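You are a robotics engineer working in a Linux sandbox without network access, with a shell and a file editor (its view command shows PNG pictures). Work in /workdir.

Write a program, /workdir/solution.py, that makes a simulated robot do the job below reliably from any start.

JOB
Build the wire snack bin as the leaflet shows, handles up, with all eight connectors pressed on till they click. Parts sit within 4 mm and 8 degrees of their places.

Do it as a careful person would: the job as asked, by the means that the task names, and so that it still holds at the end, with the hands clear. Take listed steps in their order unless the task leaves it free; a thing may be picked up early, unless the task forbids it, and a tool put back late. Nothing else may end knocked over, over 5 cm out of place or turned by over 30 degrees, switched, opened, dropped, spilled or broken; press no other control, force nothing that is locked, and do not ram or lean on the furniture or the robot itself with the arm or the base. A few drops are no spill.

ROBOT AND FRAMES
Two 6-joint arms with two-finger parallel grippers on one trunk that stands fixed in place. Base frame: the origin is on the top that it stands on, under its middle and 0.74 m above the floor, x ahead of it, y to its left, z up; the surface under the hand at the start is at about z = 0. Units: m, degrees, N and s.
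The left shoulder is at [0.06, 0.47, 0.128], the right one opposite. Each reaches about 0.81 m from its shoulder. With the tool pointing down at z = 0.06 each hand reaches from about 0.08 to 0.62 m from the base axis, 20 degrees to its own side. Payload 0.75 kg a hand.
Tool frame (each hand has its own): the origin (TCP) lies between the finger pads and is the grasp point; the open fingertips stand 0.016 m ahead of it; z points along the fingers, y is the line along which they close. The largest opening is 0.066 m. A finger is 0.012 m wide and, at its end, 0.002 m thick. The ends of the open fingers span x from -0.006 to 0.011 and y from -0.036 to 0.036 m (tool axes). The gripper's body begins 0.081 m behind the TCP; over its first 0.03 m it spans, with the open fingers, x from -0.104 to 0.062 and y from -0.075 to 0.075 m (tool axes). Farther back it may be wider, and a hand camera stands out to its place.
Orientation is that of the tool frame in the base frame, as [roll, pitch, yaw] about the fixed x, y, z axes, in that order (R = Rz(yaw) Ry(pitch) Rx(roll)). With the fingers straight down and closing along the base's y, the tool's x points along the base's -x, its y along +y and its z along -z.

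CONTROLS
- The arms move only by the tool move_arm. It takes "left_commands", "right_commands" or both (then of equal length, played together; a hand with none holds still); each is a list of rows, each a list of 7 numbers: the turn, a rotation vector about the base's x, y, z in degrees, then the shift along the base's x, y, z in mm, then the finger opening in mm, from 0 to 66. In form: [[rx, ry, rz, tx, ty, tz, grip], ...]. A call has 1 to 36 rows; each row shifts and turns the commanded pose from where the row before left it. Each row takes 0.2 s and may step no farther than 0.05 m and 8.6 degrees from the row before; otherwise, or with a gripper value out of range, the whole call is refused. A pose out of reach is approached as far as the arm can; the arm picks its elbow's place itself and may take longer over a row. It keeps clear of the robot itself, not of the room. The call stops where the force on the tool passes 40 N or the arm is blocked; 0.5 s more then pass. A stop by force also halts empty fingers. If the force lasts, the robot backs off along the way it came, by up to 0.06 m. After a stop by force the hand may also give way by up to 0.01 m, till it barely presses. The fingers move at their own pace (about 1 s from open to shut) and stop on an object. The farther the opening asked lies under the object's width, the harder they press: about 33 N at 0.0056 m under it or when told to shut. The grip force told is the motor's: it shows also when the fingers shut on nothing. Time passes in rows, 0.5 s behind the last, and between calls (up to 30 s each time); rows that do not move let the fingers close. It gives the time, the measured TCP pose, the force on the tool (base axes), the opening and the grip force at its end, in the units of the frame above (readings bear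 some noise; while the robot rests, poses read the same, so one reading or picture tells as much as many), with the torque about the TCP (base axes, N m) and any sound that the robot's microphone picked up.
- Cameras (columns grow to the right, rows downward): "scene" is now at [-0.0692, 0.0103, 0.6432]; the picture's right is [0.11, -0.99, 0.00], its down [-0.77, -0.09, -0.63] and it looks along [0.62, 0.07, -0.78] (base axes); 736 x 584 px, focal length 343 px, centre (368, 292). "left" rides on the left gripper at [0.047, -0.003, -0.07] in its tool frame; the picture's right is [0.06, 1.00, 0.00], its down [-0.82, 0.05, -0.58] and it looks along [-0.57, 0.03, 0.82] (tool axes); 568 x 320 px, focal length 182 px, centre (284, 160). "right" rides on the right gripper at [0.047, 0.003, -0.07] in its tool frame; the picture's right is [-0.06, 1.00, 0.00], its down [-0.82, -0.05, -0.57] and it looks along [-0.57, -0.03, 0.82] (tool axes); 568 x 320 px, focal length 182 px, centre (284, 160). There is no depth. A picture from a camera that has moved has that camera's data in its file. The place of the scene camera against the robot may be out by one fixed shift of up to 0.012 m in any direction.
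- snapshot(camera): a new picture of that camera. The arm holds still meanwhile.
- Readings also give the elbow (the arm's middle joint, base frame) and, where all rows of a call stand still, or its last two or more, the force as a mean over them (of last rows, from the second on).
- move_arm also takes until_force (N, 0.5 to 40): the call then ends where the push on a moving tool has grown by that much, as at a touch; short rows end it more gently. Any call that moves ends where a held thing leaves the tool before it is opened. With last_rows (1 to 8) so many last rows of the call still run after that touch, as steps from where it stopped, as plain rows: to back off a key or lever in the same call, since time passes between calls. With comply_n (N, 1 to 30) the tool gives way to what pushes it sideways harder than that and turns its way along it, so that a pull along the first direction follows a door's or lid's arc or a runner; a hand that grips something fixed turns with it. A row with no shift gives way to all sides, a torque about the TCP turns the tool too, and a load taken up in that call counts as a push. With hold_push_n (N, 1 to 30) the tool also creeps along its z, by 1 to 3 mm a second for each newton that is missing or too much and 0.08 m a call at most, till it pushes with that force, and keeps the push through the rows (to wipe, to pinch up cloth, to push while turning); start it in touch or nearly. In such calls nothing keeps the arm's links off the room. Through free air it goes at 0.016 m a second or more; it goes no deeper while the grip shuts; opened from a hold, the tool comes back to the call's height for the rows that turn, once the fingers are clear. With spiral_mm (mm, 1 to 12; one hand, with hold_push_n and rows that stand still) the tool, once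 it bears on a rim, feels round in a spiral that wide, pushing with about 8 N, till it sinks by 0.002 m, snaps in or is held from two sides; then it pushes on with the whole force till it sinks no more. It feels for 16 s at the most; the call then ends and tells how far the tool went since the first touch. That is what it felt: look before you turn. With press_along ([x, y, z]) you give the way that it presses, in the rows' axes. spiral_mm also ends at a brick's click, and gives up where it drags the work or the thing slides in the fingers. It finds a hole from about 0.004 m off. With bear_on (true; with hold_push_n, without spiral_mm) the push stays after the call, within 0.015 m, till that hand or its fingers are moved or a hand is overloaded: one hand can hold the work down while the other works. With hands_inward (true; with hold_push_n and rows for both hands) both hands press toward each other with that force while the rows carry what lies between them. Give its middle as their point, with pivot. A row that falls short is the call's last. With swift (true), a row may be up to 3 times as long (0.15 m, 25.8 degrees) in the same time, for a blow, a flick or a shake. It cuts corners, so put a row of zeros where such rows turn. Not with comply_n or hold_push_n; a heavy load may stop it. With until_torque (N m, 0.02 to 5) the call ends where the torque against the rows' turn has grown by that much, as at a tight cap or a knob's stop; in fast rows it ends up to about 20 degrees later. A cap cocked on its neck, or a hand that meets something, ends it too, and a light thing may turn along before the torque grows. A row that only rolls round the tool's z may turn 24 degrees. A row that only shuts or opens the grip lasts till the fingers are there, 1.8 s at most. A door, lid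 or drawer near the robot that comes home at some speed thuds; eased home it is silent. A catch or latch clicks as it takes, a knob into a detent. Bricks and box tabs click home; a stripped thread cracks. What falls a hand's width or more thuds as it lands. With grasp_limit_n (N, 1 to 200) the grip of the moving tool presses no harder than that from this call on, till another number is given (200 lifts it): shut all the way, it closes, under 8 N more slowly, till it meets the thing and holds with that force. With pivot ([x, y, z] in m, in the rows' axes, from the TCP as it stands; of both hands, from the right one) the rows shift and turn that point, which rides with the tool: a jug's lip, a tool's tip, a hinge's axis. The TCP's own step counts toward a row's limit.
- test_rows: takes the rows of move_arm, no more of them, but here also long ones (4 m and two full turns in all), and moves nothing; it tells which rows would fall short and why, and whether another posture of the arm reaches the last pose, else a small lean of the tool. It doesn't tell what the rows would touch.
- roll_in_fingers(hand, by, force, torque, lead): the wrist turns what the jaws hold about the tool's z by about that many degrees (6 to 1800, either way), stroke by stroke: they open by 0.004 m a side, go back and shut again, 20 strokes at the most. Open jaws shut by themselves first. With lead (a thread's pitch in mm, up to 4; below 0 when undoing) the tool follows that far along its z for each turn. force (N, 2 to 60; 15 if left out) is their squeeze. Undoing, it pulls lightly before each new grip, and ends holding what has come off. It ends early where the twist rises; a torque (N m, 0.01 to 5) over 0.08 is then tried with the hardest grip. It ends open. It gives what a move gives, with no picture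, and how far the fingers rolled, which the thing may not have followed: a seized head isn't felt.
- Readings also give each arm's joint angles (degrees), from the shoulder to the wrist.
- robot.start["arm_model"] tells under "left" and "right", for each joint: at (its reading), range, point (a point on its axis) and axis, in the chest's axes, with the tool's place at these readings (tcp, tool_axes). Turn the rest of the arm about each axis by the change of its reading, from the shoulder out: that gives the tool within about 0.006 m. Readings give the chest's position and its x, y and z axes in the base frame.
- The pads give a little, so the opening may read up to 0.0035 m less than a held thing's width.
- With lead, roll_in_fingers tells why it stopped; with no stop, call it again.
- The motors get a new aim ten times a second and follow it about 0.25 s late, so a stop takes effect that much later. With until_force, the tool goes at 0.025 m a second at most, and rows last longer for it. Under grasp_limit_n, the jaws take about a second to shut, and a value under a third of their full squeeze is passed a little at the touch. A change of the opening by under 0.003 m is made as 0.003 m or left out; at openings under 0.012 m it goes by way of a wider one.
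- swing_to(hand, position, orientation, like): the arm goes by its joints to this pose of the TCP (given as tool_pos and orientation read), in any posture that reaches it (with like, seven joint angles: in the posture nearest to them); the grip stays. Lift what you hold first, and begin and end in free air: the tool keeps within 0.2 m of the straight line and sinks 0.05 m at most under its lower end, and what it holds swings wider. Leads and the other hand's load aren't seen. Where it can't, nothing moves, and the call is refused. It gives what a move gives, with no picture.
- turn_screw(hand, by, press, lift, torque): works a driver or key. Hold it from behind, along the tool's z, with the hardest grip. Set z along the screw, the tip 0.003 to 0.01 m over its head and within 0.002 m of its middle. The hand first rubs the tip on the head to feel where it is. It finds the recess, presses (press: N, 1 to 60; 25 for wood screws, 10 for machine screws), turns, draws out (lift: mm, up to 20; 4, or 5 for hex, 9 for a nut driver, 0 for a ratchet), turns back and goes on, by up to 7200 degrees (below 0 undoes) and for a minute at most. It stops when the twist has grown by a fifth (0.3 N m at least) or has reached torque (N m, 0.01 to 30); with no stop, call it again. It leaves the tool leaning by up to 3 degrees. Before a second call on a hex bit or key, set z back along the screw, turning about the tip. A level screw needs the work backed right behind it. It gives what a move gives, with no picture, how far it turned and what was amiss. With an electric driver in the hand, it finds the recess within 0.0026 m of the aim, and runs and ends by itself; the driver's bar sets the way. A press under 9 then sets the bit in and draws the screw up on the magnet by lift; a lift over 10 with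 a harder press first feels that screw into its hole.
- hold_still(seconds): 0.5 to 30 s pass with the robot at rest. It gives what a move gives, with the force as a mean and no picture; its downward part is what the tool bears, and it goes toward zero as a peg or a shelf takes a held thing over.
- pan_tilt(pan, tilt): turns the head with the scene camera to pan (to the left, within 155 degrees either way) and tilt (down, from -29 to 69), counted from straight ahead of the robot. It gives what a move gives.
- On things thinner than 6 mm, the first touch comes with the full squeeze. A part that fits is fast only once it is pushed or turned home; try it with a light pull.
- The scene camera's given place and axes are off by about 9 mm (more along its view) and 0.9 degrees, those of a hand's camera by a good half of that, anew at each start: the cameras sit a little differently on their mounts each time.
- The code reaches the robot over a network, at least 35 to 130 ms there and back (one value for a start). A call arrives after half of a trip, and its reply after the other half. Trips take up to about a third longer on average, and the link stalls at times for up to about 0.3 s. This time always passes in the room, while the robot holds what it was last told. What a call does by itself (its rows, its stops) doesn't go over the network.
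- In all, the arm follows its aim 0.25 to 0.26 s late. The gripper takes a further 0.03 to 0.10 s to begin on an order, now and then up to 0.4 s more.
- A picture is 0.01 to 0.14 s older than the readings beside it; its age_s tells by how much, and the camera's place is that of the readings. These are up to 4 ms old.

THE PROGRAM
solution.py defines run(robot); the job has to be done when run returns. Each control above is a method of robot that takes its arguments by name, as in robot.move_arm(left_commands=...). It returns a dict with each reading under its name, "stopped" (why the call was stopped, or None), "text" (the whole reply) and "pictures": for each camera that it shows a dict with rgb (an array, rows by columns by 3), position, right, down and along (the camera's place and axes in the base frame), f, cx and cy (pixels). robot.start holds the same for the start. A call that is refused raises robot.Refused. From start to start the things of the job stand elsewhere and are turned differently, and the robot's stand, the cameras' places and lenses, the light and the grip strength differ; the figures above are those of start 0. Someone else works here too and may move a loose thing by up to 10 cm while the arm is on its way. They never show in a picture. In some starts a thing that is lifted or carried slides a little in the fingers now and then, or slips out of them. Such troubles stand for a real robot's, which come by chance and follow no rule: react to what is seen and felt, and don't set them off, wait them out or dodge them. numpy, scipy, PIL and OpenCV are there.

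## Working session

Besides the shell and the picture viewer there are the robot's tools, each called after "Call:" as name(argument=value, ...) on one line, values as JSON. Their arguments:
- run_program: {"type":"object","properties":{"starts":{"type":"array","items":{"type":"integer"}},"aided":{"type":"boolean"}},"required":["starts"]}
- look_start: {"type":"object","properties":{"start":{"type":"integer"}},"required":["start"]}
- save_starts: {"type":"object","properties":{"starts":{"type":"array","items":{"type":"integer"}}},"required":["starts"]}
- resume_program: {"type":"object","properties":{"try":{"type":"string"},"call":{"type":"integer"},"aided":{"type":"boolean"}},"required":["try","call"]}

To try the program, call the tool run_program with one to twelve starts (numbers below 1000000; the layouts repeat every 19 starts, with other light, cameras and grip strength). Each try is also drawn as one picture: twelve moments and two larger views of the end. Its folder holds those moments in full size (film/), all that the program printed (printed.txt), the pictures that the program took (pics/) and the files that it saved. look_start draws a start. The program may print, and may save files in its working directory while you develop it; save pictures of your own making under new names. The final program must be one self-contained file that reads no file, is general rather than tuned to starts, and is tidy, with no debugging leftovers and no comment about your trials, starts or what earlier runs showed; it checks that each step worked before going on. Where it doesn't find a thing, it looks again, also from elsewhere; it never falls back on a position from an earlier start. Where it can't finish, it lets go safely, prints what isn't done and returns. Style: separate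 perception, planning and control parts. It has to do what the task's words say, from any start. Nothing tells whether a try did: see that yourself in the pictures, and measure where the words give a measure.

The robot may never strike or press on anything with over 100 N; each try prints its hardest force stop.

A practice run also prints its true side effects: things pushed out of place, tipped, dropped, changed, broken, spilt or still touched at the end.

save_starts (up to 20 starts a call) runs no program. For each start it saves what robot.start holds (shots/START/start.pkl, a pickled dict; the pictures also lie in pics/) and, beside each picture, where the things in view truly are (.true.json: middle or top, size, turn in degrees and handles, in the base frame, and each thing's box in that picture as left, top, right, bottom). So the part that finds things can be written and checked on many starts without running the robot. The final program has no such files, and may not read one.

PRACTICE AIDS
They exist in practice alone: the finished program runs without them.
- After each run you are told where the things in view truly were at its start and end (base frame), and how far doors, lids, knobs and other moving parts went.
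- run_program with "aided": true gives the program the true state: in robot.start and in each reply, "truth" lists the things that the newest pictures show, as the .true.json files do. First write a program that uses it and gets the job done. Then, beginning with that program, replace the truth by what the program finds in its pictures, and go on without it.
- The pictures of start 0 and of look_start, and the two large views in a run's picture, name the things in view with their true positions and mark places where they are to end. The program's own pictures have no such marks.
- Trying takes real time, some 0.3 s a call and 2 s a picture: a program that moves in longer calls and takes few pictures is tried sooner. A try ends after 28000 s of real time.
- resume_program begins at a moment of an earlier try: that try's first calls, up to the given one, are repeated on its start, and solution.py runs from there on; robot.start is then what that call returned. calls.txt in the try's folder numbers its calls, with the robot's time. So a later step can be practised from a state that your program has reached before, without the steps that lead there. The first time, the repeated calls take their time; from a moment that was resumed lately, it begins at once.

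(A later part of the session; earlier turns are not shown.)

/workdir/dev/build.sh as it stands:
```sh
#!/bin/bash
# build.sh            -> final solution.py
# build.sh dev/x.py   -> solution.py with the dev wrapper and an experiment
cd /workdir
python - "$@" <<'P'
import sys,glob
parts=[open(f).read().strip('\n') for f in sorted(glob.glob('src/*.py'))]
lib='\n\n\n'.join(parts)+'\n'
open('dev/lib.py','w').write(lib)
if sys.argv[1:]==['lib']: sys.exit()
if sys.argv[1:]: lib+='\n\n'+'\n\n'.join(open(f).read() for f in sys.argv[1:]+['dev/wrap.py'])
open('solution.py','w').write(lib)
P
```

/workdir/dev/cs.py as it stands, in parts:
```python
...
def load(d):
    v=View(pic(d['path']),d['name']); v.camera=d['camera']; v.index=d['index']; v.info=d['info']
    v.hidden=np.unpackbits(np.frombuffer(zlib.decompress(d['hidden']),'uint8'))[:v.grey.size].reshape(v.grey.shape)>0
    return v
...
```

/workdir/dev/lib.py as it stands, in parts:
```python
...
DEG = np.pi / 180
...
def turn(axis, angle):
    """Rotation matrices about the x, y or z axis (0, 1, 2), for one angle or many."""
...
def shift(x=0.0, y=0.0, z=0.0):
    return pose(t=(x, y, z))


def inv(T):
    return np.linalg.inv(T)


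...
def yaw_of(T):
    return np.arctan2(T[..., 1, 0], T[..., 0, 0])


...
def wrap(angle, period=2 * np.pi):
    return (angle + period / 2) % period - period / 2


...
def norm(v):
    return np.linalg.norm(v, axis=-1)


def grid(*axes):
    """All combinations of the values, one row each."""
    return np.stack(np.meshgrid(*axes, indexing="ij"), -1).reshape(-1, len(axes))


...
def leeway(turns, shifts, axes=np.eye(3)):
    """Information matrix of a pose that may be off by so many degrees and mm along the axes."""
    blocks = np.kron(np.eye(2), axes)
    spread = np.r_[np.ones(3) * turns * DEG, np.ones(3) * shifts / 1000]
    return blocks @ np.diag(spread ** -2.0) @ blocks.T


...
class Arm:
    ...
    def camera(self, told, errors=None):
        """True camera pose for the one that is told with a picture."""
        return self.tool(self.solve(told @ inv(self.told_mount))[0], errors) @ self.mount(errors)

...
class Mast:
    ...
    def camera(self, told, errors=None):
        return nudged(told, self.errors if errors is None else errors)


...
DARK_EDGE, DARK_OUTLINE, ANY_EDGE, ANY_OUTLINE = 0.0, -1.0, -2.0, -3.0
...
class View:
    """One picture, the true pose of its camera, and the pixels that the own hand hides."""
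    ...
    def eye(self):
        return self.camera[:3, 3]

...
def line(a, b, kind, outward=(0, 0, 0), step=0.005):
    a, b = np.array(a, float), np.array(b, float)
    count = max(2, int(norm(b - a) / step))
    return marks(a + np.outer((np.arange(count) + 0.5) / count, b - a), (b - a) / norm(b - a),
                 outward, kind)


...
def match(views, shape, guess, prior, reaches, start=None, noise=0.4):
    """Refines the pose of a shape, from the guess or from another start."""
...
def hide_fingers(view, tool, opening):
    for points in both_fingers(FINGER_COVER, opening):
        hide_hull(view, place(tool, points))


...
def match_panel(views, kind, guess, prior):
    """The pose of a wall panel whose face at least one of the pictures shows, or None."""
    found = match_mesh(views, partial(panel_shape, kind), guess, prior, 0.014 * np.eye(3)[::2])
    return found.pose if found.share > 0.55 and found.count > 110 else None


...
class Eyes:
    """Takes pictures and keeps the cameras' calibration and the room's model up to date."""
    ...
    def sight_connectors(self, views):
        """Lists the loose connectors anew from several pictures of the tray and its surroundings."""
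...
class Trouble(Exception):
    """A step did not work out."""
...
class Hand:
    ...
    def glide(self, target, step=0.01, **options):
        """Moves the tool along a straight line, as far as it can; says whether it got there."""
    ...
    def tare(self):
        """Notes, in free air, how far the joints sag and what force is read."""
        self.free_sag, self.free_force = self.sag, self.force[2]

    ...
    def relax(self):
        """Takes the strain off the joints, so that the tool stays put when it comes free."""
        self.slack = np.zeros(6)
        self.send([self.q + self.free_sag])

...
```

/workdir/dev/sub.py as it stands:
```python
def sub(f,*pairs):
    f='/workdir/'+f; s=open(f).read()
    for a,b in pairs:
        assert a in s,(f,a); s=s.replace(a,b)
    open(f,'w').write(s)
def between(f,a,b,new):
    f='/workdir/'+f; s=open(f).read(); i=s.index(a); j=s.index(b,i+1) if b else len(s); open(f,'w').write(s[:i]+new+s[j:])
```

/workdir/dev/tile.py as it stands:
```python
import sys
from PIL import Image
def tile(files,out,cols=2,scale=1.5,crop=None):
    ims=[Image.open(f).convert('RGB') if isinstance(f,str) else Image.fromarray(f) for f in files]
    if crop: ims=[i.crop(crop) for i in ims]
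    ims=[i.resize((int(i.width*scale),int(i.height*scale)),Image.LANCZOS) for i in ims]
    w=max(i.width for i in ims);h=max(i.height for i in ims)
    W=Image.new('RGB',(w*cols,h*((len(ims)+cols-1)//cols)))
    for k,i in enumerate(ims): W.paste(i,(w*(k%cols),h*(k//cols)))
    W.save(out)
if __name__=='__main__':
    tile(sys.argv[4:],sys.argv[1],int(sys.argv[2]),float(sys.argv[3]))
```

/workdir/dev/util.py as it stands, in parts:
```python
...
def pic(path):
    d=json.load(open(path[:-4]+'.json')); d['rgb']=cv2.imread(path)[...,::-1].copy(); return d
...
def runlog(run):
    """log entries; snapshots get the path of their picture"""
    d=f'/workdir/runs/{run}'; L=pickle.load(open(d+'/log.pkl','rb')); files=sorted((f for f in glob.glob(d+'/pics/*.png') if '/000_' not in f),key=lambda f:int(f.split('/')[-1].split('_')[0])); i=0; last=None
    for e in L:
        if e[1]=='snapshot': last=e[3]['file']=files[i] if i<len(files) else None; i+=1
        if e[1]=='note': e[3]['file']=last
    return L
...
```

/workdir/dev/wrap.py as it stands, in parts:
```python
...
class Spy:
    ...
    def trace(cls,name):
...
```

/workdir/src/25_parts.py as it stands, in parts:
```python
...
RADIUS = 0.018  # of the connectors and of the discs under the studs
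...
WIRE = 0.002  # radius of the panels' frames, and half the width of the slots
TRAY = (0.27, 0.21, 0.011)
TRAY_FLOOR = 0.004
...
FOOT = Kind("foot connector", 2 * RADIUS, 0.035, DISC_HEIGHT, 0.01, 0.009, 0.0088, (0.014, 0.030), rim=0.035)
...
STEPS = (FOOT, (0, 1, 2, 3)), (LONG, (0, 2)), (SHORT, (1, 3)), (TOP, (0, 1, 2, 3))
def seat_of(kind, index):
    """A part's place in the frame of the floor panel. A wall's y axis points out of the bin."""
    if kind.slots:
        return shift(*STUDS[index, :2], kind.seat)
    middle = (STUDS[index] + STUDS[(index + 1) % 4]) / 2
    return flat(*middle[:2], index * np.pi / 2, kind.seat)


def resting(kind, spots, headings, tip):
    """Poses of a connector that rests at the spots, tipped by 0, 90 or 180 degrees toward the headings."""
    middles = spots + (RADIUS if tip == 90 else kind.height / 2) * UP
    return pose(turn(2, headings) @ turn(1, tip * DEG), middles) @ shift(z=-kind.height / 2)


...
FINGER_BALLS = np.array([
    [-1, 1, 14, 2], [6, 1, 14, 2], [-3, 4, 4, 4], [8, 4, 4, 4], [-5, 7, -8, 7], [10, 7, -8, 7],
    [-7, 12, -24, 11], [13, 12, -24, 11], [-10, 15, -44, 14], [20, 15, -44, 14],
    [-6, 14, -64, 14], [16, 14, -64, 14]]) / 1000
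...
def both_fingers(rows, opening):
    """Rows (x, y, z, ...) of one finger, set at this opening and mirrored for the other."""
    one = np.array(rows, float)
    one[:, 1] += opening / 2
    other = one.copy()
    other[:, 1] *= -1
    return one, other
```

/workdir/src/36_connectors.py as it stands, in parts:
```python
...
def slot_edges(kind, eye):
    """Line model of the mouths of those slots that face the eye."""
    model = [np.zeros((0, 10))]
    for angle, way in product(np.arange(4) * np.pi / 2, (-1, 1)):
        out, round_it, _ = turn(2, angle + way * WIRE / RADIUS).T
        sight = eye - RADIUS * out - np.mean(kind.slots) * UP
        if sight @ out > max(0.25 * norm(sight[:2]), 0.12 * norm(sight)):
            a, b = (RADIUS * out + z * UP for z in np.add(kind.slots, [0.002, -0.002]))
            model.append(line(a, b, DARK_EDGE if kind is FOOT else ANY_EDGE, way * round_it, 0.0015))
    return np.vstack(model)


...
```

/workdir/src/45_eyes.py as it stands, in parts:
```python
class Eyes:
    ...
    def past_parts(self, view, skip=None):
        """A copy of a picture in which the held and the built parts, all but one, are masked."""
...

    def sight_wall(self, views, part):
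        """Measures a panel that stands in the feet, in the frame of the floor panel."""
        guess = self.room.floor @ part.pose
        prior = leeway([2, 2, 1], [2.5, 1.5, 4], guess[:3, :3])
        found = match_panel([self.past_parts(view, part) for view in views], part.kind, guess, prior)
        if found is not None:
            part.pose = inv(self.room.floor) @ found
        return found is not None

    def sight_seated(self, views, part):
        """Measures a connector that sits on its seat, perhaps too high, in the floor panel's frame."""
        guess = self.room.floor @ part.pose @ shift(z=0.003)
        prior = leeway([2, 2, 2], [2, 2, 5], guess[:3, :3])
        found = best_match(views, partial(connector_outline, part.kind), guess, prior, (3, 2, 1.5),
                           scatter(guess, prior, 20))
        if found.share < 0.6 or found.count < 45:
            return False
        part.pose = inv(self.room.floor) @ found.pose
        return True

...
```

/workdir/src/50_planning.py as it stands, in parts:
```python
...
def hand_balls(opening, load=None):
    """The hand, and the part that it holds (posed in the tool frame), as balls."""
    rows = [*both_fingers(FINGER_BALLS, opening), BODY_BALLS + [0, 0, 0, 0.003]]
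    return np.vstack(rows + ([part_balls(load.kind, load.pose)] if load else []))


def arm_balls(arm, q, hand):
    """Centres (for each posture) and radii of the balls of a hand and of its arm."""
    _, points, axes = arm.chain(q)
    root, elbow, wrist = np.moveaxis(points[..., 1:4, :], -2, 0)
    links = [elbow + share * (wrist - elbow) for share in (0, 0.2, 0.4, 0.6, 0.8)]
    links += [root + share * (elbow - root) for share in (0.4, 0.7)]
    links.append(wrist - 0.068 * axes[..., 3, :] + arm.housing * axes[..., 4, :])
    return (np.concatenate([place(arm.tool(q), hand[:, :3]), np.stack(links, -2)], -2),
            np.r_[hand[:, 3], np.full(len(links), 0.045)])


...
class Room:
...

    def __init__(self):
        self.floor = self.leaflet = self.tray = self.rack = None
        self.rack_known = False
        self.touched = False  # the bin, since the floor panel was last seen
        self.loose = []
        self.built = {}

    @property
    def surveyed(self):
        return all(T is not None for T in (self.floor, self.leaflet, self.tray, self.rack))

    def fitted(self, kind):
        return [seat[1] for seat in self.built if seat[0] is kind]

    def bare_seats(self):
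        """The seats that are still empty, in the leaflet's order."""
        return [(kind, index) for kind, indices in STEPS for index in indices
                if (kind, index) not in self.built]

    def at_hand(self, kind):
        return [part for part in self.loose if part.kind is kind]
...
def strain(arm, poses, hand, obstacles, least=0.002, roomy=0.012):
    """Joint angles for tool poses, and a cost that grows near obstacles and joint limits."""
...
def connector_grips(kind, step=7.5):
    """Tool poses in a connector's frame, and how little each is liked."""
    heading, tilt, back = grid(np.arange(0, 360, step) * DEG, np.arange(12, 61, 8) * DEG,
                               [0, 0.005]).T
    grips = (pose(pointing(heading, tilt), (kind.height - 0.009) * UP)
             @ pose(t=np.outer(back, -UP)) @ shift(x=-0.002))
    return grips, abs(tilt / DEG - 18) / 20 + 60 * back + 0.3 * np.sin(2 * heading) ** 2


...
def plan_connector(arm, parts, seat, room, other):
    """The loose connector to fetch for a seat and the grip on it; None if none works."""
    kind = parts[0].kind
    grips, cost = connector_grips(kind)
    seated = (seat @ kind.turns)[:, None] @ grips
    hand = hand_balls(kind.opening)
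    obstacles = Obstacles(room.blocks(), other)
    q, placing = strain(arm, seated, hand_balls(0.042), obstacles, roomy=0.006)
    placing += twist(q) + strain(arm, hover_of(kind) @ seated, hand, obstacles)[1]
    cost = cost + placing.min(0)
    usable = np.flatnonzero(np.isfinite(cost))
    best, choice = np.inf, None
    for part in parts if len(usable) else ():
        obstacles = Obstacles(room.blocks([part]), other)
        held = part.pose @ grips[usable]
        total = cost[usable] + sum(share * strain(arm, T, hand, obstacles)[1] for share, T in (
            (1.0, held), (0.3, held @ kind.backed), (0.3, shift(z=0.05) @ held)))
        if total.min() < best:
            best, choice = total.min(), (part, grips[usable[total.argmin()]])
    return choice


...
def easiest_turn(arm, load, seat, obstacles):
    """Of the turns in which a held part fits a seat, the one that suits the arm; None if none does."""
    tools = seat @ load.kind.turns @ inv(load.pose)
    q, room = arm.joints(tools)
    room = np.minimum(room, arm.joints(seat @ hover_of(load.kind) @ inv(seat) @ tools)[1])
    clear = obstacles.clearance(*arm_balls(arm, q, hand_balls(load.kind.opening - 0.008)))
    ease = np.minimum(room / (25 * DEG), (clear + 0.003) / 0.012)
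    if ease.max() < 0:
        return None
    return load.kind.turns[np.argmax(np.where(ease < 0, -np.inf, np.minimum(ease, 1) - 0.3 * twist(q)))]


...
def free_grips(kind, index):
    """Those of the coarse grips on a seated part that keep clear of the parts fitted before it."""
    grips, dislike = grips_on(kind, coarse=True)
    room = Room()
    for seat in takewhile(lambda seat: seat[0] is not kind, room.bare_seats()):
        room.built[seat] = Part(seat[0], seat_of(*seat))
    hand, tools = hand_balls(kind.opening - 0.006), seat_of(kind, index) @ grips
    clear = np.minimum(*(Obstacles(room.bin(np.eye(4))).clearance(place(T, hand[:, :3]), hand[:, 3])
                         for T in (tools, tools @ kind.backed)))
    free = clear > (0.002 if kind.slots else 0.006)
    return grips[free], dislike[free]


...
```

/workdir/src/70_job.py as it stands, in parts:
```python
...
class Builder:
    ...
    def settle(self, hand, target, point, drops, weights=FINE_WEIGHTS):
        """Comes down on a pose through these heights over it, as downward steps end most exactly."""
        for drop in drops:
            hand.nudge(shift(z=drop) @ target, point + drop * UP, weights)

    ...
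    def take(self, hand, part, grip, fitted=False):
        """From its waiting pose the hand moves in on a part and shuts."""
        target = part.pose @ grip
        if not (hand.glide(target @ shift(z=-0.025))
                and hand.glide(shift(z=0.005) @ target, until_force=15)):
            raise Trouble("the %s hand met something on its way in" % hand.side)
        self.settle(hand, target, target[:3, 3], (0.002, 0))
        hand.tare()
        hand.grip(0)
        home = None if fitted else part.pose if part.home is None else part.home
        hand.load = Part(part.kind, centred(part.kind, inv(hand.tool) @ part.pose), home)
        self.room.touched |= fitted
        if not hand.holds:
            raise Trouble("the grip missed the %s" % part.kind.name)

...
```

```bash
cd /workdir; cat dev/util.py dev/wrap.py; cat dev/t_plan.py; cat dev/t_wall.py; df -h /workdir /tmp | tail -2; ls runs | tail -14
```

```text
import sys,json,pickle,glob,time; sys.path.insert(0,'/workdir/dev')
from lib import *
from tile import tile
np.set_printoptions(precision=2,suppress=True,linewidth=200)
import lib; lib._get_spy=lambda:None
def pic(path):
    d=json.load(open(path[:-4]+'.json')); d['rgb']=cv2.imread(path)[...,::-1].copy(); return d
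def draw(v,pts,s=2,img=None,col=(0,255,0),r=6):
    if img is None: img=cv2.resize(v.rgb.astype('uint8'),None,fx=s,fy=s,interpolation=cv2.INTER_CUBIC)
    uv,z=v.project(np.asarray(pts)[:,:3])
    for u in (uv[z>0.01]+.5)*s-.5:
        if abs(u).max()<1e4: cv2.circle(img,(int(round(u[0]*8)),int(round(u[1]*8))),r,col,-1,cv2.LINE_AA,3)
    return img
def shp(v,shape,T): return carried(T,shape((v.eye-T[:3,3])@T[:3,:3]))
def things(n): return json.load(open(f'/workdir/shots/{n}/pics/000_scene.true.json'))['things']
def g6(A,B): return gap(A,B)/np.r_[[DEG]*3,[.001]*3]
def runlog(run):
    """log entries; snapshots get the path of their picture"""
    d=f'/workdir/runs/{run}'; L=pickle.load(open(d+'/log.pkl','rb')); files=sorted((f for f in glob.glob(d+'/pics/*.png') if '/000_' not in f),key=lambda f:int(f.split('/')[-1].split('_')[0])); i=0; last=None
    for e in L:
        if e[1]=='snapshot': last=e[3]['file']=files[i] if i<len(files) else None; i+=1
        if e[1]=='note': e[3]['file']=last
    return L
def notes(L,tag): return [e[3] for e in L if e[1]=='note' and e[2]==tag]
def overlay(run,idx,s=2,by=None,crop=None):
    """picture number idx (1-based, order of snapshots) with the logged matches"""
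    L=runlog(run); f=[e[3]['file'] for e in L if e[1]=='snapshot'][idx-1]
    img=cv2.resize(cv2.imread(f)[...,::-1],None,fx=s,fy=s,interpolation=cv2.INTER_CUBIC); txt=[]
    for e in L:
        if e[1]=='match' and e[2]==idx and (by is None or e[3]['by'] in by):
            col=(0,255,0) if e[3]['share']>.7 else (255,255,0) if e[3]['share']>.5 else (255,0,0)
            for u in (e[3]['uv']+.5)*s-.5: cv2.circle(img,(int(round(u[0]*8)),int(round(u[1]*8))),6,col,-1,cv2.LINE_AA,3)
            txt.append('%s %.2f'%(e[3]['by'][-9:],e[3]['share']))
    if crop: img=img[crop[1]*s:crop[3]*s,crop[0]*s:crop[2]*s].copy()
    cv2.putText(img,'#%d '%idx+' '.join(txt)[:110],(4,14),0,.45,(0,255,255),1)
    return img
def view_of(run,idx,L=None):
    L=L or runlog(run); f=[e[3]['file'] for e in L if e[1]=='snapshot'][idx-1]
    d=[e[3] for e in L if e[1]=='view' and e[2]==idx][-1]; v=View(pic(f),d['name']); v.camera=d['camera']; v.info=d; v.index=idx
    if v.name!='scene': hide_fingers(v,v.camera@inv(d['mount'][v.name]),d['width'][v.name])
    return v
def joint_log(run,side):
    st=pickle.load(open(f'/workdir/runs/{run}/start.pkl','rb')); A=Arm(st,side); aim=A.read_joints(st); T=A.chain(aim)[0]; out=[]
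    for e in runlog(run):
        if e[1]=='move_arm' and side+'_commands' in e[2]:
            for r in e[2][side+'_commands']: T=nudged(T,np.r_[np.array(r[:3])*DEG,np.array(r[3:6])/1000])
            q=A.read_joints(e[3])
            if e[3]['stopped']: T=A.chain(q)[0]
            out.append((e[0],A.solve(T,q)[0],q,np.array(e[3][side+'_ft_force']),len(e[2][side+'_commands'])))
    return out
def last_overlay(run,idx,s=2,crop=None,by=None):
    L=runlog(run); f=[e[3]['file'] for e in L if e[1]=='snapshot'][idx-1]
    img=cv2.resize(cv2.imread(f)[...,::-1],None,fx=s,fy=s,interpolation=cv2.INTER_CUBIC)
    es=[e for e in L if e[1]=='match' and e[2]==idx and (by is None or e[3]['by'] in by)]
    if es:
        for u in (es[-1][3]['uv']+.5)*s-.5: cv2.circle(img,(int(round(u[0]*8)),int(round(u[1]*8))),6,(0,255,0),-1,cv2.LINE_AA,3)
    if crop: img=img[crop[1]*s:crop[3]*s,crop[0]*s:crop[2]*s].copy()
    cv2.putText(img,'#%d '%idx+(' %.2f'%es[-1][3]['share'] if es else ''),(4,14),0,.45,(0,255,255),1); return img
def snaps(run): return [(i+1,e[0],e[2]['camera']) for i,e in enumerate(e for e in runlog(run) if e[1]=='snapshot')]
import pickle as _pk, time as _time, traceback as _tb
np.set_printoptions(precision=2, suppress=True, linewidth=200)
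def g6(A,B): return gap(A,B)/np.r_[[DEG]*3,[.001]*3]
class Spy:
    def __init__(s, robot):
        s.r=robot; s.start=robot.start; s.Refused=robot.Refused; s.n=0; s.t0=_time.time(); s.log=[]; s.limit=globals().get('LIMIT',2400)
        s.last=robot.start; s.seen={}; s.pics=0; s.sounds=[]
        _pk.dump({k:v for k,v in robot.start.items()},open('start.pkl','wb'))
    def __reduce__(s): return (_get_spy,())
    def __getattr__(s, name):
        f=getattr(s.r,name)
        def call(**kw):
            if _time.time()-s.t0>s.limit: raise SystemExit('wall clock')
            r=f(**kw); s.n+=1
            if 'left_tool_pos' in r: s.last=r
            s.pics+=name=='snapshot'; s.truth=r.get('truth',getattr(s,'truth',[]))
            extra=[l for l in r['text'].split('\n') if not l.startswith(('time','left_','right_','chest','head pan','left joints','right joints','stops so far'))]
            if extra and name!='snapshot': say('   !',s.n,' | '.join(extra)[:230])
            s.log.append((s.n,name,kw,{k:v for k,v in r.items() if k!='pictures'}))
            return r
        return call
    def true(s,name):
        say('   TRUTH',*['%s %s y%.1f t%.1f z%s;'%(t['name'],np.round(np.array(t['centre'])*1000),t['yaw'],t['tilt'],t['foot_top_z']) for t in s.truth if name in t['name']])
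    def bin(s,room):
        fl=[t for t in s.truth if 'floor' in t['name']]
        if not fl: return
        F=flat(*fl[0]['centre'][:2],fl[0]['yaw']*DEG)
        if abs(wrap(yaw_of(F)-yaw_of(room.floor)))>np.pi/2: F=F@flat(0,0,np.pi)
        o=[]; ft=np.array([t['centre'] for t in s.truth if 'foot' in t['name']]); 
        if len(ft)==4:
            P=place(F,STUDS); ft=np.array([ft[norm(ft-p).argmin()] for p in P])
            if norm(ft-P)[:].max()<.03: d=ft[0]+ft[3]-ft[1]-ft[2]; F=flat(*ft.mean(0)[:2],np.arctan2(d[1],d[0]))
        for t in s.truth:
            p=place(inv(F),np.array([t['centre']]))[0]
            if ('connector' in t['name'] or 'wire panel' in t['name']) and 'tray' not in t['name'] and abs(p[0])<.14 and abs(p[1])<.11:
                o.append('%s[%.0f %.0f %.0f y%.0f t%.0f]'%(t['name'][0],*p*1000,wrap(t['yaw']*DEG-yaw_of(F),np.pi/2)/DEG,t['tilt']))
        say('   BIN',g6(room.floor,F)[2:5].round(1),*sorted(o))
    def held(s,h):
        fl=[t for t in s.truth if 'floor' in t['name']]; cs=[t for t in s.truth if 'connector' in t['name'] and 'tray' not in t['name']]
        if not fl or not cs: return ''
        fl=fl[0]; S=place(flat(*fl['centre'][:2],fl['yaw']*DEG),STUDS); c=min(cs,key=lambda t:norm(t['centre']-h.tool[:3,3]))
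        d=c['centre']-S[norm(S-c['centre']).argmin()]
        return '(%.0f %.0f z%.0f t%d y%d)'%(*(d*1000-[0,0,23.5 if 'foot' in c['name'] else 127]),c['tilt'],wrap((c['yaw']-fl['yaw'])*DEG,np.pi/2)/DEG)
    def note(s,tag,**kw): s.log.append((s.n,'note',tag,_pk.loads(_pk.dumps(kw))))
def _get_spy(): return SPY
def say(*a): print(*a,file=TRACE,flush=True)
def checkpoint(b,tag): _pk.dump(b,open(f'ck_{SPY.n}.pkl','wb')); say('checkpoint',tag,SPY.n)
def _as_lib():
    import sys,types
    m=types.ModuleType('lib'); m.__dict__.update(globals()); sys.modules['lib']=m
    for o in list(globals().values()):
        if getattr(o,'__module__',None)==__name__ and isinstance(o,(type,types.FunctionType)): o.__module__='lib'
    Kind.__reduce__=lambda s:[n for n in('FOOT','TOP','LONG','SHORT') if globals()[n] is s][0]
def restore(path):
    b=_pk.load(open(path,'rb')); return b
def _spy_on():
    _as_lib()
    g=globals(); m0=g['match']; v0=View.__init__
    def init(s,*a): v0(s,*a); s.index=SPY.pics; s.call=SPY.n
    View.__init__=init
    def match(views,shape,*a,**k):
        r=m0(views,shape,*a,**k)
        for v in views:
            M=carried(r.pose,shape((v.eye-r.pose[:3,3])@r.pose[:3,:3])); uv=v.project(M[:,:3])[0]
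            SPY.log.append((SPY.n,'match',v.index,dict(uv=uv[v.shows(uv)].astype('float32'),share=r.share,count=r.count,pose=r.pose,camera=v.camera,by=_tb.extract_stack(limit=2)[0].name)))
        return r
    g['match']=match
    p0=Eyes.posed
    def posed(s,v):
        r=p0(s,v); SPY.log.append((SPY.n,'view',v.index,dict(camera=v.camera,name=v.name,q={k:h.q for k,h in s.hands.items()},tool={k:h.tool for k,h in s.hands.items()},mount={k:h.arm.mount() for k,h in s.hands.items()},width={k:h.width for k,h in s.hands.items()},load={k:h.load and (h.load.kind.name,h.load.pose.copy()) for k,h in s.hands.items()},floor=s.room.floor))); return r
    Eyes.posed=posed
    def trace(cls,name):
        f=getattr(cls,name)
        def w(s,*a,**k):
            before=s.room.floor; loads={n:h.load and h.load.pose.copy() for n,h in s.hands.items()}; parts=[(p,p.pose.copy()) for p in a if isinstance(p,Part)]
            r=f(s,*a,**k); o=[]
            if name=='sight_floor' and before is not None: o=[g6(before,s.room.floor)[2:5],'cost %.0f n %d'%(s.calibration.cost,len(s.calibration.stands))]
            if name=='sight_lean': o=[a[1],r and round(r*1000,1)]
            if 'held' in name: o=[g6(loads[n],h.load.pose) for n,h in s.hands.items() if h.load]
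            o+=[g6(T,p.pose) for p,T in parts]
            say('  ',SPY.n,name,*['%s#%d'%(v.name,v.index) for v in a if isinstance(v,View)],r if isinstance(r,(bool,np.bool_,type(None))) else '',*o); return r
        setattr(cls,name,w)
    for n in dir(Eyes):
        if n.startswith('sight_'): trace(Eyes,n)
    def step(name):
        f=getattr(Builder,name)
        def w(s,*a,**k):
            say(SPY.n,name,*[getattr(x,'name',getattr(x,'side',x)) for x in a if isinstance(x,(Kind,Hand,int,str,np.integer))],'wall %.0f cpu %.0f'%(_time.time()-SPY.t0,_time.process_time()))
            if name=='lower': Hand._watch=(a[0],a[1],a[0].load.pose)
            if name=='lower' and not np.allclose(a[1],a[2]): say('      entry',g6(a[1],a[2])[3:5])
            if name=='next_seat': checkpoint(s,'')
            try: return f(s,*a,**k)
            except Trouble as e: say('   TROUBLE in',name,e); raise
            finally:
                if name in('let_go','lift','tamp'): Hand._watch=None
                if name in('fit','drag_floor','right_wall','true_up'): SPY.bin(s.room)
        setattr(Builder,name,w)
    for n,f in list(vars(Builder).items()):
        if callable(f) and not n.startswith('_') and n not in('other','other_balls','obstacles','travel','reach','settle','look','park','watch','view_bin'): step(n)
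    p1=Hand.push
    def push(s,*a): say(SPY.n,'press'); return p1(s,*a)
    Hand.push=push
    Hand._watch=None; n0=Hand._note
    def _note(s,r):
        n0(s,r)
        if Hand._watch and Hand._watch[0] is s: say('     ',SPY.n,g6(Hand._watch[1],s.tool@Hand._watch[2]),'F',s.force,'w %.1f'%(s.width*1000),SPY.held(s))
    Hand._note=_note
_run=run
def run(robot):
    global SPY,TRACE
    TRACE=open('trace.txt','w'); SPY=Spy(robot); c0=_time.process_time(); _spy_on()
    try: _run(SPY)
    except BaseException: print(_tb.format_exc()[-900:]); say(_tb.format_exc())
    finally:
        _pk.dump(SPY.log,open('log.pkl','wb')); say('END'); print('calls',SPY.n,'pics',SPY.pics,'wall %.0f cpu %.0f'%(_time.time()-SPY.t0,_time.process_time()-c0))
import sys; sys.path.insert(0,'/workdir/dev')
from rooms import *
tl=lambda T:round(180-lean_of(T)/DEG)
LIM=float(sys.argv[1])
for n in map(int,sys.argv[2:]) if sys.argv[2:] else range(19):
    R,A,B=room_of(n%19); rng=np.random.default_rng(n)
    if n>=19:
        for X in A,B: X.errors=rng.normal(size=len(X.SPREAD))*X.SPREAD
        for k in 'leaflet','tray','rack': setattr(R,k,nudged(getattr(R,k),np.r_[0,0,rng.normal()*DEG,rng.normal(size=2)*.004,0]))
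    R.rack_known=True; other=arm_balls(B,PARKED,hand_balls(.066)); o=[]; t0=time.time(); sited=False; failed=0
    def drag():
        for i in range(3):
            p=plan_drag(A,R,other)
            if not p: o.append('nodrag'); break
            o.append('DRAG(%s t%d %s)'%(p[0].kind.name[:4],tl(p[1]),np.round(g6(R.floor,p[2][-1])[2:5]).astype(int))); R.floor=p[2][-1]
            if due().min()<LIM and R.fitted(LONG): break
    def due():
        s=R.bare_seats(); s=[x for x in s if x[0] is s[0][0]]
        return fitting_costs(A,R.floor[None],R,s)[:,0]
    for it in range(16):
        if not R.bare_seats(): break
        if R.built and (not sited or due().min()>LIM or failed): drag(); sited=True
        c=due(); kind,i=R.bare_seats()[c.argmin()]; parts=[p for p in R.loose if p.kind is kind]
        if kind.slots: p=plan_connector(A,parts,R.floor@seat_of(kind,i),R,other); part=p and p[0]; t=p and tl(p[1])
        else: p=plan_panel(B,A,parts,R.floor@seat_of(kind,i),R); part=p and p.part; t=p and '%d@%d/%d%s'%(tl(p.grips['left']),p.grips['left'][0,3]*1000,tl(p.grips['right']),'F'*int(p.grips['right'][0,0]>0))
        failed=not p; o.append('%s%d:%.1f/%s'%(kind.name[0],i,c.min(),t))
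        if p: R.loose.remove(part); R.built[kind,i]=Part(kind,seat_of(kind,i))
    for i in 0,2:
        if not R.bare_seats():
            ps=[plan_hold(A,[R.built[TOP,k]],R.floor[None],R,other) for k in(i,i+1)]; o.append('hold%d:%s'%(i,'/'.join(str(p and tl(p[1])) for p in ps)))
    print(n,n%19,*o,'LEFT' if R.bare_seats() else '','%.0fs'%(time.time()-t0),flush=True)
from t_floor import *
for i,c in enumerate(of('sight_wall')):
    if c['run'].startswith('010'): continue
    V=[load(d) for d in c['V']]; d=V[-1].info; E=eyes_for(c,d)
    if c['cur'][0]=='top': walls=E.room.walls_at(c['cur'][1]) if len(c['built'])>7 else []
    else: k=KINDS[c['cur'][0]]; walls=[Part(k,seat_of(k,c['cur'][1]))]
    for w in walls:
        p0=w.pose.copy(); ok=E.sight_wall(V,w); T=d['floor']@w.pose; ctr,t=true_panel(c,w.kind,T,d['floor'])
        print(i,c['run'][4:],c['n'],'+'.join(v.name[0] for v in V),c['cur'],w.kind.name[0],ok,g6(p0,w.pose).round(1),*([] if ctr is None else ['err',(((T@shift(z=(w.kind.height+w.kind.handle)/2))[:3,3]-ctr)@T[:3,:3]*1000).round(1),'t',t['tilt']]))
/dev/vda        252G  5.3G   76G   7% /
/dev/vda        252G  5.3G   76G   7% /
019_start2
019_start7
020_start63
020_start80
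020_start81
020_start82
020_start83
020_start84
020_start85
020_start86
020_start87
020_start88
020_start89
020_start91
```

```bash
cd /workdir; cat > /tmp/c1.py <<'E'
from util import *
import re
rows=[]
for d in sorted(glob.glob('runs/017_*')+glob.glob('runs/020_*')):
    run=d.split('/')[-1]; L={e[0]:e for e in runlog(run) if e[1]=='move_arm'}; T=open(d+'/trace.txt').read().split('\n'); prev=''
    for l in T:
        m=re.match(r'(\d+) take (\w+)',l)
        if m:
            n=int(m[1]); s=m[2]
            try:
                F=np.array([L[n+k][3][s+'_ft_force'][2] for k in range(1,5)]); z=np.array([L[n+k][3][s+'_tool_pos'][2] for k in range(1,5)])*1000
                rows.append((F[3]-F[0],run,n,prev,s,F.round(1),np.diff(z).round(1)))
            except KeyError: pass
        m=re.match(r'\d+ (\w+)',l)
        if m and m[1]!='take': prev=m[1]
rows.sort(key=lambda r:-r[0])
for r in rows[:16]: print(*r[1:])
print(len(rows),np.percentile([r[0] for r in rows],[0,5,50,95,99]), np.percentile([r[5][3] for r in rows],[0,5,50,95,99]))
E
dev/build.sh lib; dev/py /tmp/c1.py
```

```text
020_start88 436 take_fitted left [ 2.1  9.7 21.7 33.1] [-10.   -0.3  -0.7]
020_start88 459 take_fitted left [ 1.4 14.8 19.6 32.3] [-7.9 -0.2 -0.7]
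020_start88 474 take_fitted left [ 1.6 13.3 22.9 31.4] [-10.1  -0.4  -0.2]
020_start80 211 hand_over left [-2.1 -2.2 -1.6  2.6] [-9.1 -1.8 -4.4]
017_start63 417 let_go left [-2.7  1.7  1.2  1.7] [-21.8  -0.9  -1.1]
017_start78 162 fetch_panel right [-0.3  0.5 -0.5  2.8] [-16.2  -0.6  -3.9]
020_start87 568 fetch_connector left [-1.7  0.6  1.4  1.3] [-25.7  -1.6  -1.4]
017_start67 474 take_fitted left [-1.2 -1.3  1.   1.6] [-14.2  -1.4  -7.5]
017_start64 450 fetch_connector left [-1.1  0.6  0.9  1.3] [-18.7  -4.3  -1. ]
017_start60 457 fetch_connector left [-0.5  1.4  1.   1.9] [-19.1  -1.9  -2.9]
020_start83 295 hand_over left [-0.7 -2.5 -1.3  1.6] [-14.2  -0.4  -4.5]
020_start84 422 fetch_connector left [-0.4  0.8  1.4  1.9] [-20.6  -1.7  -1.2]
020_start80 247 fetch_panel right [-0.1  0.   1.4  2.1] [-1.7 -3.2 -1.4]
020_start82 69 take_fitted left [0.4 0.5 1.  2.6] [-16.5  -2.1  -1.3]
020_start82 216 hand_over left [-0.7 -2.4  0.7  1.5] [-16.2   0.3  -2.5]
020_start85 86 fetch_connector left [-1.1  0.8  0.9  1.1] [-19.6  -1.7   0.2]
447 [-7.3 -2.5 -0.1  1.8  3.8] [-3.4  -0.8   0.9   2.4   3.11]
```

```bash
cd /workdir; cat > /tmp/c2.py <<'E'
from sub import *
sub('src/36_connectors.py',
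('''    """Line model of the mouths of those slots that face the eye."""''','''    """Line model of the mouths of those slots that face the eye, and of a foot's flared openings."""'''),
('''            model.append(line(a, b, DARK_EDGE if kind is FOOT else ANY_EDGE, way * round_it, 0.0015))
''','''            model.append(line(a, b, ANY_EDGE, way * round_it, 0.0015))
        if kind is FOOT and eye[2] - kind.rim > 0.3 * norm(eye):
            a, b = grid([0.008, 0.0165], way * FLARE, kind.rim) @ turn(2, angle).T
            model.append(line(a, b, DARK_EDGE, way * turn(2, angle)[:, 1], 0.002))
'''))
sub('src/25_parts.py',
('''TRAY = (0.27''','''FLARE = 0.0048  # half the width of a foot's slots at their upper end
TRAY = (0.27'''),
('''def resting(''','''def nearest_seat(part):
    """The seat of a part that is posed in the frame of the floor panel."""
    seats = [seat_of(part.kind, index) for index in dict(STEPS)[part.kind]]
    return min(seats, key=lambda seat: norm((seat - part.pose)[:3, 3]))


def resting('''),
('''    @property
    def opening(self):''','''    @property
    def thickness(self):
        return 2 * (RADIUS if self.slots else WIRE)

    @property
    def opening(self):'''))
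between('src/45_eyes.py','    def sight_wall(','    def sight_seated(','''    def sight_wall(self, views, part):
        """Measures a panel that stands in the feet, in the frame of the floor panel."""
        seat = self.room.floor @ nearest_seat(part)
        found = match_panel([self.past_parts(view, part) for view in views], part.kind, seat,
                            leeway([2, 2, 1], [2.5, 1.5, 4], seat[:3, :3]))
        if found is None:
            return False
        along, _, up = (inv(seat) @ found)[:3, 3]
        if abs(along) > 0.006 or up < -0.005:
            return False
        part.pose = inv(self.room.floor) @ found
        return True

''')
sub('src/50_planning.py',
('''def arm_balls(''','''def gripping_balls(kind):
    """The hand as it holds such a part, and as it begins to let go of it."""
    return np.vstack([hand_balls(kind.thickness), *both_fingers(FINGER_BALLS, kind.opening - 0.006)])


def arm_balls('''),
(''' + 60 * back + 0.3 * np.sin(2 * heading) ** 2''',''' + 60 * back + 0.3 * (kind is FOOT) * np.sin(2 * heading) ** 2'''),
('''strain(arm, seated, hand_balls(0.042), obstacles, roomy=0.006)''','''strain(arm, seated, gripping_balls(kind), obstacles, 0.001, 0.007)'''),
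('''arm_balls(arm, q, hand_balls(load.kind.opening - 0.008)))''','''arm_balls(arm, q, gripping_balls(load.kind)))'''),
('''    hand, tools = hand_balls(kind.opening - 0.006), seat_of(kind, index) @ grips''','''    hand, tools = gripping_balls(kind), seat_of(kind, index) @ grips'''),
('''    free = clear > (0.002 if kind.slots else 0.006)''','''    free = clear > (0.001 if kind.slots else 0.006)'''),
)
sub('src/70_job.py',
('''        if not (hand.glide(target @ shift(z=-0.025))
                and hand.glide(shift(z=0.005) @ target, until_force=15)):
            raise Trouble("the %s hand met something on its way in" % hand.side)
        self.settle(hand, target, target[:3, 3], (0.002, 0))
        hand.tare()
''','''        free = hand.glide(target @ shift(z=-0.025))
        hand.tare()
        free = free and hand.glide(shift(z=0.005) @ target, until_force=15) and hand.borne < 8
        for drop in (0.002, 0) if free else ():
            self.settle(hand, target, target[:3, 3], [drop])
            free = free and hand.borne < 8
        if not free:
            hand.relax()
            raise Trouble("the %s hand met something on its way in" % hand.side)
        hand.tare()
'''))
E
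dev/py /tmp/c2.py && dev/build.sh lib; cat dev/rooms.py; head -30 dev/t_yaw.py; (dev/py dev/t_held2.py 2>&1 | tail -8) & (dev/py dev/t_loose.py 2>&1 | tail -8); wait
```

```text
import sys; sys.path.insert(0,'/workdir/dev')
from util import *
KINDS={'foot connector':FOOT,'top connector':TOP,'long wire panel':LONG,'short wire panel':SHORT}
def room_of(n):
    st=pickle.load(open(f'/workdir/shots/{n}/start.pkl','rb')); R=Room(); v=View(st['pictures']['scene'],'scene')
    e=Eyes(None,[],R); e.sight_fixtures(v)
    for t in things(n):
        T=flat(*t['centre'][:2],t['yaw']*DEG,t['foot_top_z'][0]); Q=T@flat(0,0,-np.pi/2)
        if t['name'] in KINDS: R.loose.append(Part(KINDS[t['name']],T))
        if 'floor' in t['name']: R.floor=T
        if 'leaf' in t['name']: R.leaflet=Q
        if t['name']=='connector tray': R.tray=Q
        if t['name']=='panel tray': R.rack=Q
    return R,Arm(st,'left'),Arm(st,'right')
if __name__=='__main__':
  for n in range(19):
    R,A,B=room_of(n); other=arm_balls(B,PARKED,hand_balls(.066)); t0=time.time()
    c=int(norm(place(R.floor,STUDS)-A.shoulder).argmin()); R.built[FOOT,c]=Part(FOOT,connector_seat(FOOT,c)); o=[]
    for i in range(3):
        p=plan_drag(A,R,other)
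        if not p: break
        o.append(np.round(g6(R.floor,p[2][-1])[2:5])); R.floor=p[2][-1]
    t1=time.time(); tl=[]
    for c in range(4):
        p=plan_connector(A,[x for x in R.loose if x.kind is FOOT],R.floor@connector_seat(FOOT,c),R,other); tl.append(p and round(180-lean_of(p[1])/DEG))
    print(n,*o,'site',R.floor[:2,3],round(yaw_of(R.floor)/DEG),'far %.3f'%norm((place(R.floor,STUDS)-A.shoulder)[:,:2]).max(),tl,'%.1f %.1f'%(t1-t0,time.time()-t1))
from util import *
import re,os,lib
def cases():
    if os.path.exists('/tmp/yaw.pkl'): return pickle.load(open('/tmp/yaw.pkl','rb'))
    C=[]
    for d in sorted(glob.glob('/workdir/runs/01[67]_*')+glob.glob('/workdir/runs/02[0-9]_*')):
        run=d.split('/')[-1]
        if run=='017_start63': continue
        L=runlog(run); sn=[e for e in L if e[1]=='snapshot']; V={e[2]:e[3] for e in L if e[1]=='view'}
        M={}
        for e in L:
            if e[1]=='match': M[e[2]]=e[3]['pose']
        for l in open(d+'/trace.txt'):
            m=re.match(r' *(\d+) sight_connector left#(\d+) True',l)
            if m:
                idx=int(m[2]); T=M[idx]; cs=[t for t in sn[idx-1][3].get('truth',[]) if 'connector' in t['name'] and 'tray' not in t['name']]
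                if not cs: continue
                c=min(cs,key=lambda t:norm(t['centre'][:2]-T[:2,3]))
                C.append((run,idx,sn[idx-1][3]['file'],V[idx],'foot' in c['name'],flat(*T[:2,3],c['yaw']*DEG,T[2,3]),T))
    pickle.dump(C,open('/tmp/yaw.pkl','wb')); return C
def mk(f,info):
    v=View(pic(f),'left'); v.camera=info['camera']; hide_fingers(v,v.camera@inv(info['mount']['left']),info['width']['left']); return v
if __name__=='__main__':
    R=[]; ims=[]; rng=np.random.default_rng(0)
    for run,idx,f,info,foot,T,was in cases():
        v=mk(f,info); kind=FOOT if foot else TOP
        r=match_connector([v],kind,nudged(T,np.r_[0,0,rng.normal()*5*DEG,rng.normal(size=2)*.0015,0]),Eyes.STANDING,20)
        e=wrap(yaw_of(r.pose)-yaw_of(T),np.pi/2)/DEG if r else np.nan; s=place(inv(T),v.eye[None])[0]
        R.append((foot,e))
        if not abs(e)<4:
foot 114 1.0 [0.77 0.64 0.44 0.52]
foot steep 4 1.0 [0.94 0.25 0.42 0.96]
top 96 1.0 [0.84 0.82 0.75 1.  ]
57 118 False None [nan nan nan nan nan nan]
68 20 True 0.92 [-0.1 -0.1 12.4  0.2  0.   0.2]
1 89 [0.61 0.7  0.81] [0.14 0.2  1.66 0.08 0.07 0.12]
0 90 [0.   0.69 0.81] [0.25 0.15 0.29 0.13 0.16 0.31]
50 0 8; 51 0 8; 52 0 8; 53 0 7; 54 0 8; 55 0 8; 56 0 8; 57 0 6; 59 0 7; 61 0 6; 60 0 8; 62 0 8; 64 0 8; 65 0 8; 66 0 8; 67 0 8; 68 0 8; 72 0 7; 77 0 7; 78 0 8; 80 0 8; 
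```

```bash
cd /workdir; cat dev/t_loose.py; tail -8 dev/t_yaw.py; mkdir -p /tmp/old && python - <<'E'
import glob
open('/tmp/old/lib.py','w').write('\n\n\n'.join(open(f).read().strip('\n') for f in sorted(glob.glob('/workdir/src_bak_020/*.py')))+'\n')
E
(dev/py dev/t_yaw.py 2>&1 | tail -8) & (python -c "
import sys; sys.path.insert(0,'/tmp/old'); import lib; sys.path.insert(0,'/workdir/dev'); exec(open('dev/t_loose.py').read())" 2>&1 | tail -6); wait
```

```text
from util import *
import re,os,lib
def cases():
    if os.path.exists('/tmp/loose.pkl'): return pickle.load(open('/tmp/loose.pkl','rb'))
    C=[];D=[]
    for d in sorted(glob.glob('/workdir/runs/01[67]_*')):
        run=d.split('/')[-1]
        if run=='017_start63': continue
        L=runlog(run); sn=[e for e in L if e[1]=='snapshot']; V={e[2]:e[3] for e in L if e[1]=='view'}
        cks=sorted(glob.glob(d+'/ck_*'),key=lambda f:int(f.split('_')[-1][:-4])); room=pickle.load(open(cks[0],'rb')).room
        first=True
        for l in open(d+'/trace.txt'):
            m=re.match(r' *(\d+) sight_connector left#(\d+) (\w+)',l)
            if m:
                idx=int(m[2]); ms=[e[3] for e in L if e[1]=='match' and e[2]==idx]
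                tool=V[idx]['tool']['left']@shift(z=.045); cs=[t for t in sn[idx-1][3]['truth'] if 'connector' in t['name'] and 'tray' not in t['name']]
                c=min(cs,key=lambda t:norm(t['centre']-tool[:3,3]))
                if m[3]=='True': C.append((run,idx,sn[idx-1][3]['file'],V[idx],'foot' in c['name'],ms[-1]['pose']))
            m=re.match(r' *(\d+) sight_connectors',l)
            if m and first:
                first=False; k=[i for i,e in enumerate(sn) if e[0]==int(m[1])][0]
                D.append((run,[(sn[i][3]['file'],V[i+1]) for i in range(k-2,k+1)],room))
    pickle.dump((C,D),open('/tmp/loose.pkl','wb')); return C,D
def mk(f,info):
    v=View(pic(f),'left'); v.camera=info['camera']; hide_fingers(v,v.camera@inv(info['mount']['left']),info['width']['left']); return v
C,D=cases(); rng=np.random.default_rng(0); R=[]
for run,idx,f,info,foot,T in C:
    g=nudged(T,np.r_[0,0,rng.normal()*2*DEG,rng.normal(size=2)*.0015,0]); r=match_connector([mk(f,info)],FOOT if foot else TOP,g,Eyes.STANDING,20)
    e=g6(T,r.pose) if r else np.full(6,np.nan); R.append((foot,r.share if r else 0,*e))
    if not r or norm(e[3:])>1.5 or abs(e[2])>2.5: print(run[-2:],idx,foot,r and round(r.share,2),e.round(1))
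R=np.array(R,float)
for k in 1,0: s=R[:,0]==k; print(k,s.sum(),np.percentile(R[s,1],[0,5,50]),np.sqrt(np.nanmean(R[s,2:]**2,0)))
class H: pass
for run,vs,room in D:
    before=[p for p in room.loose if p.kind.slots]; e=H(); e.room=room; e.STANDING=Eyes.STANDING; Eyes.sight_connectors(e,[mk(*v) for v in vs])
    now=[p for p in room.loose if p.kind.slots]
    print(run[-2:],sum(any(p.kind is o.kind and norm(gap(p.pose,o.pose)[3:])<.003 for o in before) for p in now),len(now),end='; ')
        R.append((foot,e))
        if not abs(e)<4:
            print(run[:3],run[-2:],idx,kind.name[:4],'err %.0f was %.0f'%(e,wrap(yaw_of(was)-yaw_of(T),np.pi/2)/DEG),'azimuth %.0f'%(wrap(np.arctan2(s[1],s[0]),np.pi/2)/DEG),r and round(r.share,2))
            uv,z=v.project(Part(kind,T).middle[None]); u,w=uv[0].astype(int)
            im=draw(v,shp(v,partial(connector_shape,kind),r.pose if r else T),3,r=5); im=np.pad((255*(im/255)**.6).astype('uint8'),((180,180),(180,180),(0,0)))[3*w:3*w+360,3*u:3*u+360]; ims.append(im)
    R=np.array(R,float)
    for k in 1,0: e=R[R[:,0]==k,1]; print(k,len(e),np.nanpercentile(abs(e),[50,90,95,100]))
    if ims: tile(ims[:12],'/tmp/o.png',4,1)
016 57 118 top  err nan was -0 azimuth 45 None
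1 163 [0.38 0.88 1.02 1.61]
0 138 [0.45 1.03 1.26 2.54]
62 30 True 0.82 [ 0.1  0.1  3.3 -0.1  0.   0. ]
64 31 True 0.79 [-0.   0.1 -3.3 -0.1 -0.   0.1]
68 21 True 0.75 [ 0.  -0.1  2.9  0.   0.1  0.1]
1 89 [0.63 0.7  0.84] [0.06 0.07 1.35 0.06 0.05 0.07]
0 90 [0.   0.69 0.81] [0.25 0.15 0.29 0.13 0.16 0.31]
50 0 8; 51 0 8; 52 0 8; 53 0 7; 54 0 8; 55 0 8; 56 0 8; 57 0 7; 59 0 7; 61 0 6; 60 0 8; 62 0 8; 64 0 8; 65 0 8; 66 0 8; 67 0 8; 68 0 8; 72 0 8; 77 0 8; 78 0 8; 80 0 8; 
```

```bash
cd /workdir; cat > /tmp/c3.py <<'E'
import sys
if len(sys.argv)>1: sys.path.insert(0,'/tmp/old'); import lib
from util import *
C,D=pickle.load(open('/tmp/loose.pkl','rb'))
def mk(f,info):
    v=View(pic(f),'left'); v.camera=info['camera']; hide_fingers(v,v.camera@inv(info['mount']['left']),info['width']['left']); return v
class H: pass
R=[]
for run,vs,room in D:
    e=H(); e.room=room; e.STANDING=Eyes.STANDING; Eyes.sight_connectors(e,[mk(*v) for v in vs])
    L=runlog(run); tr=[x for x in L if x[1]=='snapshot' and x[3]['file']==vs[-1][0]][0][3]['truth']
    for p in room.loose:
        if p.kind.slots:
            t=min((t for t in tr if p.kind.name in t['name']),key=lambda t:norm(t['centre']-p.middle)); R.append((p.kind is FOOT,norm((t['centre']-p.middle)[:2])*1000,abs(wrap(t['yaw']*DEG-yaw_of(p.pose),np.pi/2))/DEG))
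R=np.array(R,float)
for k in 1,0: print(sys.argv[1:],k,(R[:,0]==k).sum(),np.percentile(R[R[:,0]==k,1:],[50,90,100],axis=0).T.ravel())
E
dev/py /tmp/c3.py & dev/py /tmp/c3.py old; wait; dev/py dev/t_stray.py 2>&1 | tail -3
```

```text
['old'] 1 80 [ 5.61  8.85 15.51  1.09  2.35  6.1 ]
['old'] 0 83 [ 5.29  8.36 14.96  0.61  1.4   1.9 ]
[] 1 77 [  5.59   9.   134.98   0.5    1.19   1.93]
[] 0 83 [ 5.29  8.36 14.96  0.61  1.4   1.9 ]
_start7 36 foot ok (array([447., 194.,  24.]), 90) ([0.445, 0.198, 0.024], 90) 2.6
_start7 39 foot ok (array([350., 251.,  18.]), 0) ([0.348, 0.255, 0.018], 0) 2.0
_start7 43 top  ok (array([353., 345.,  16.]), 180) ([0.351, 0.349, 0.015], 180) 2.9
```

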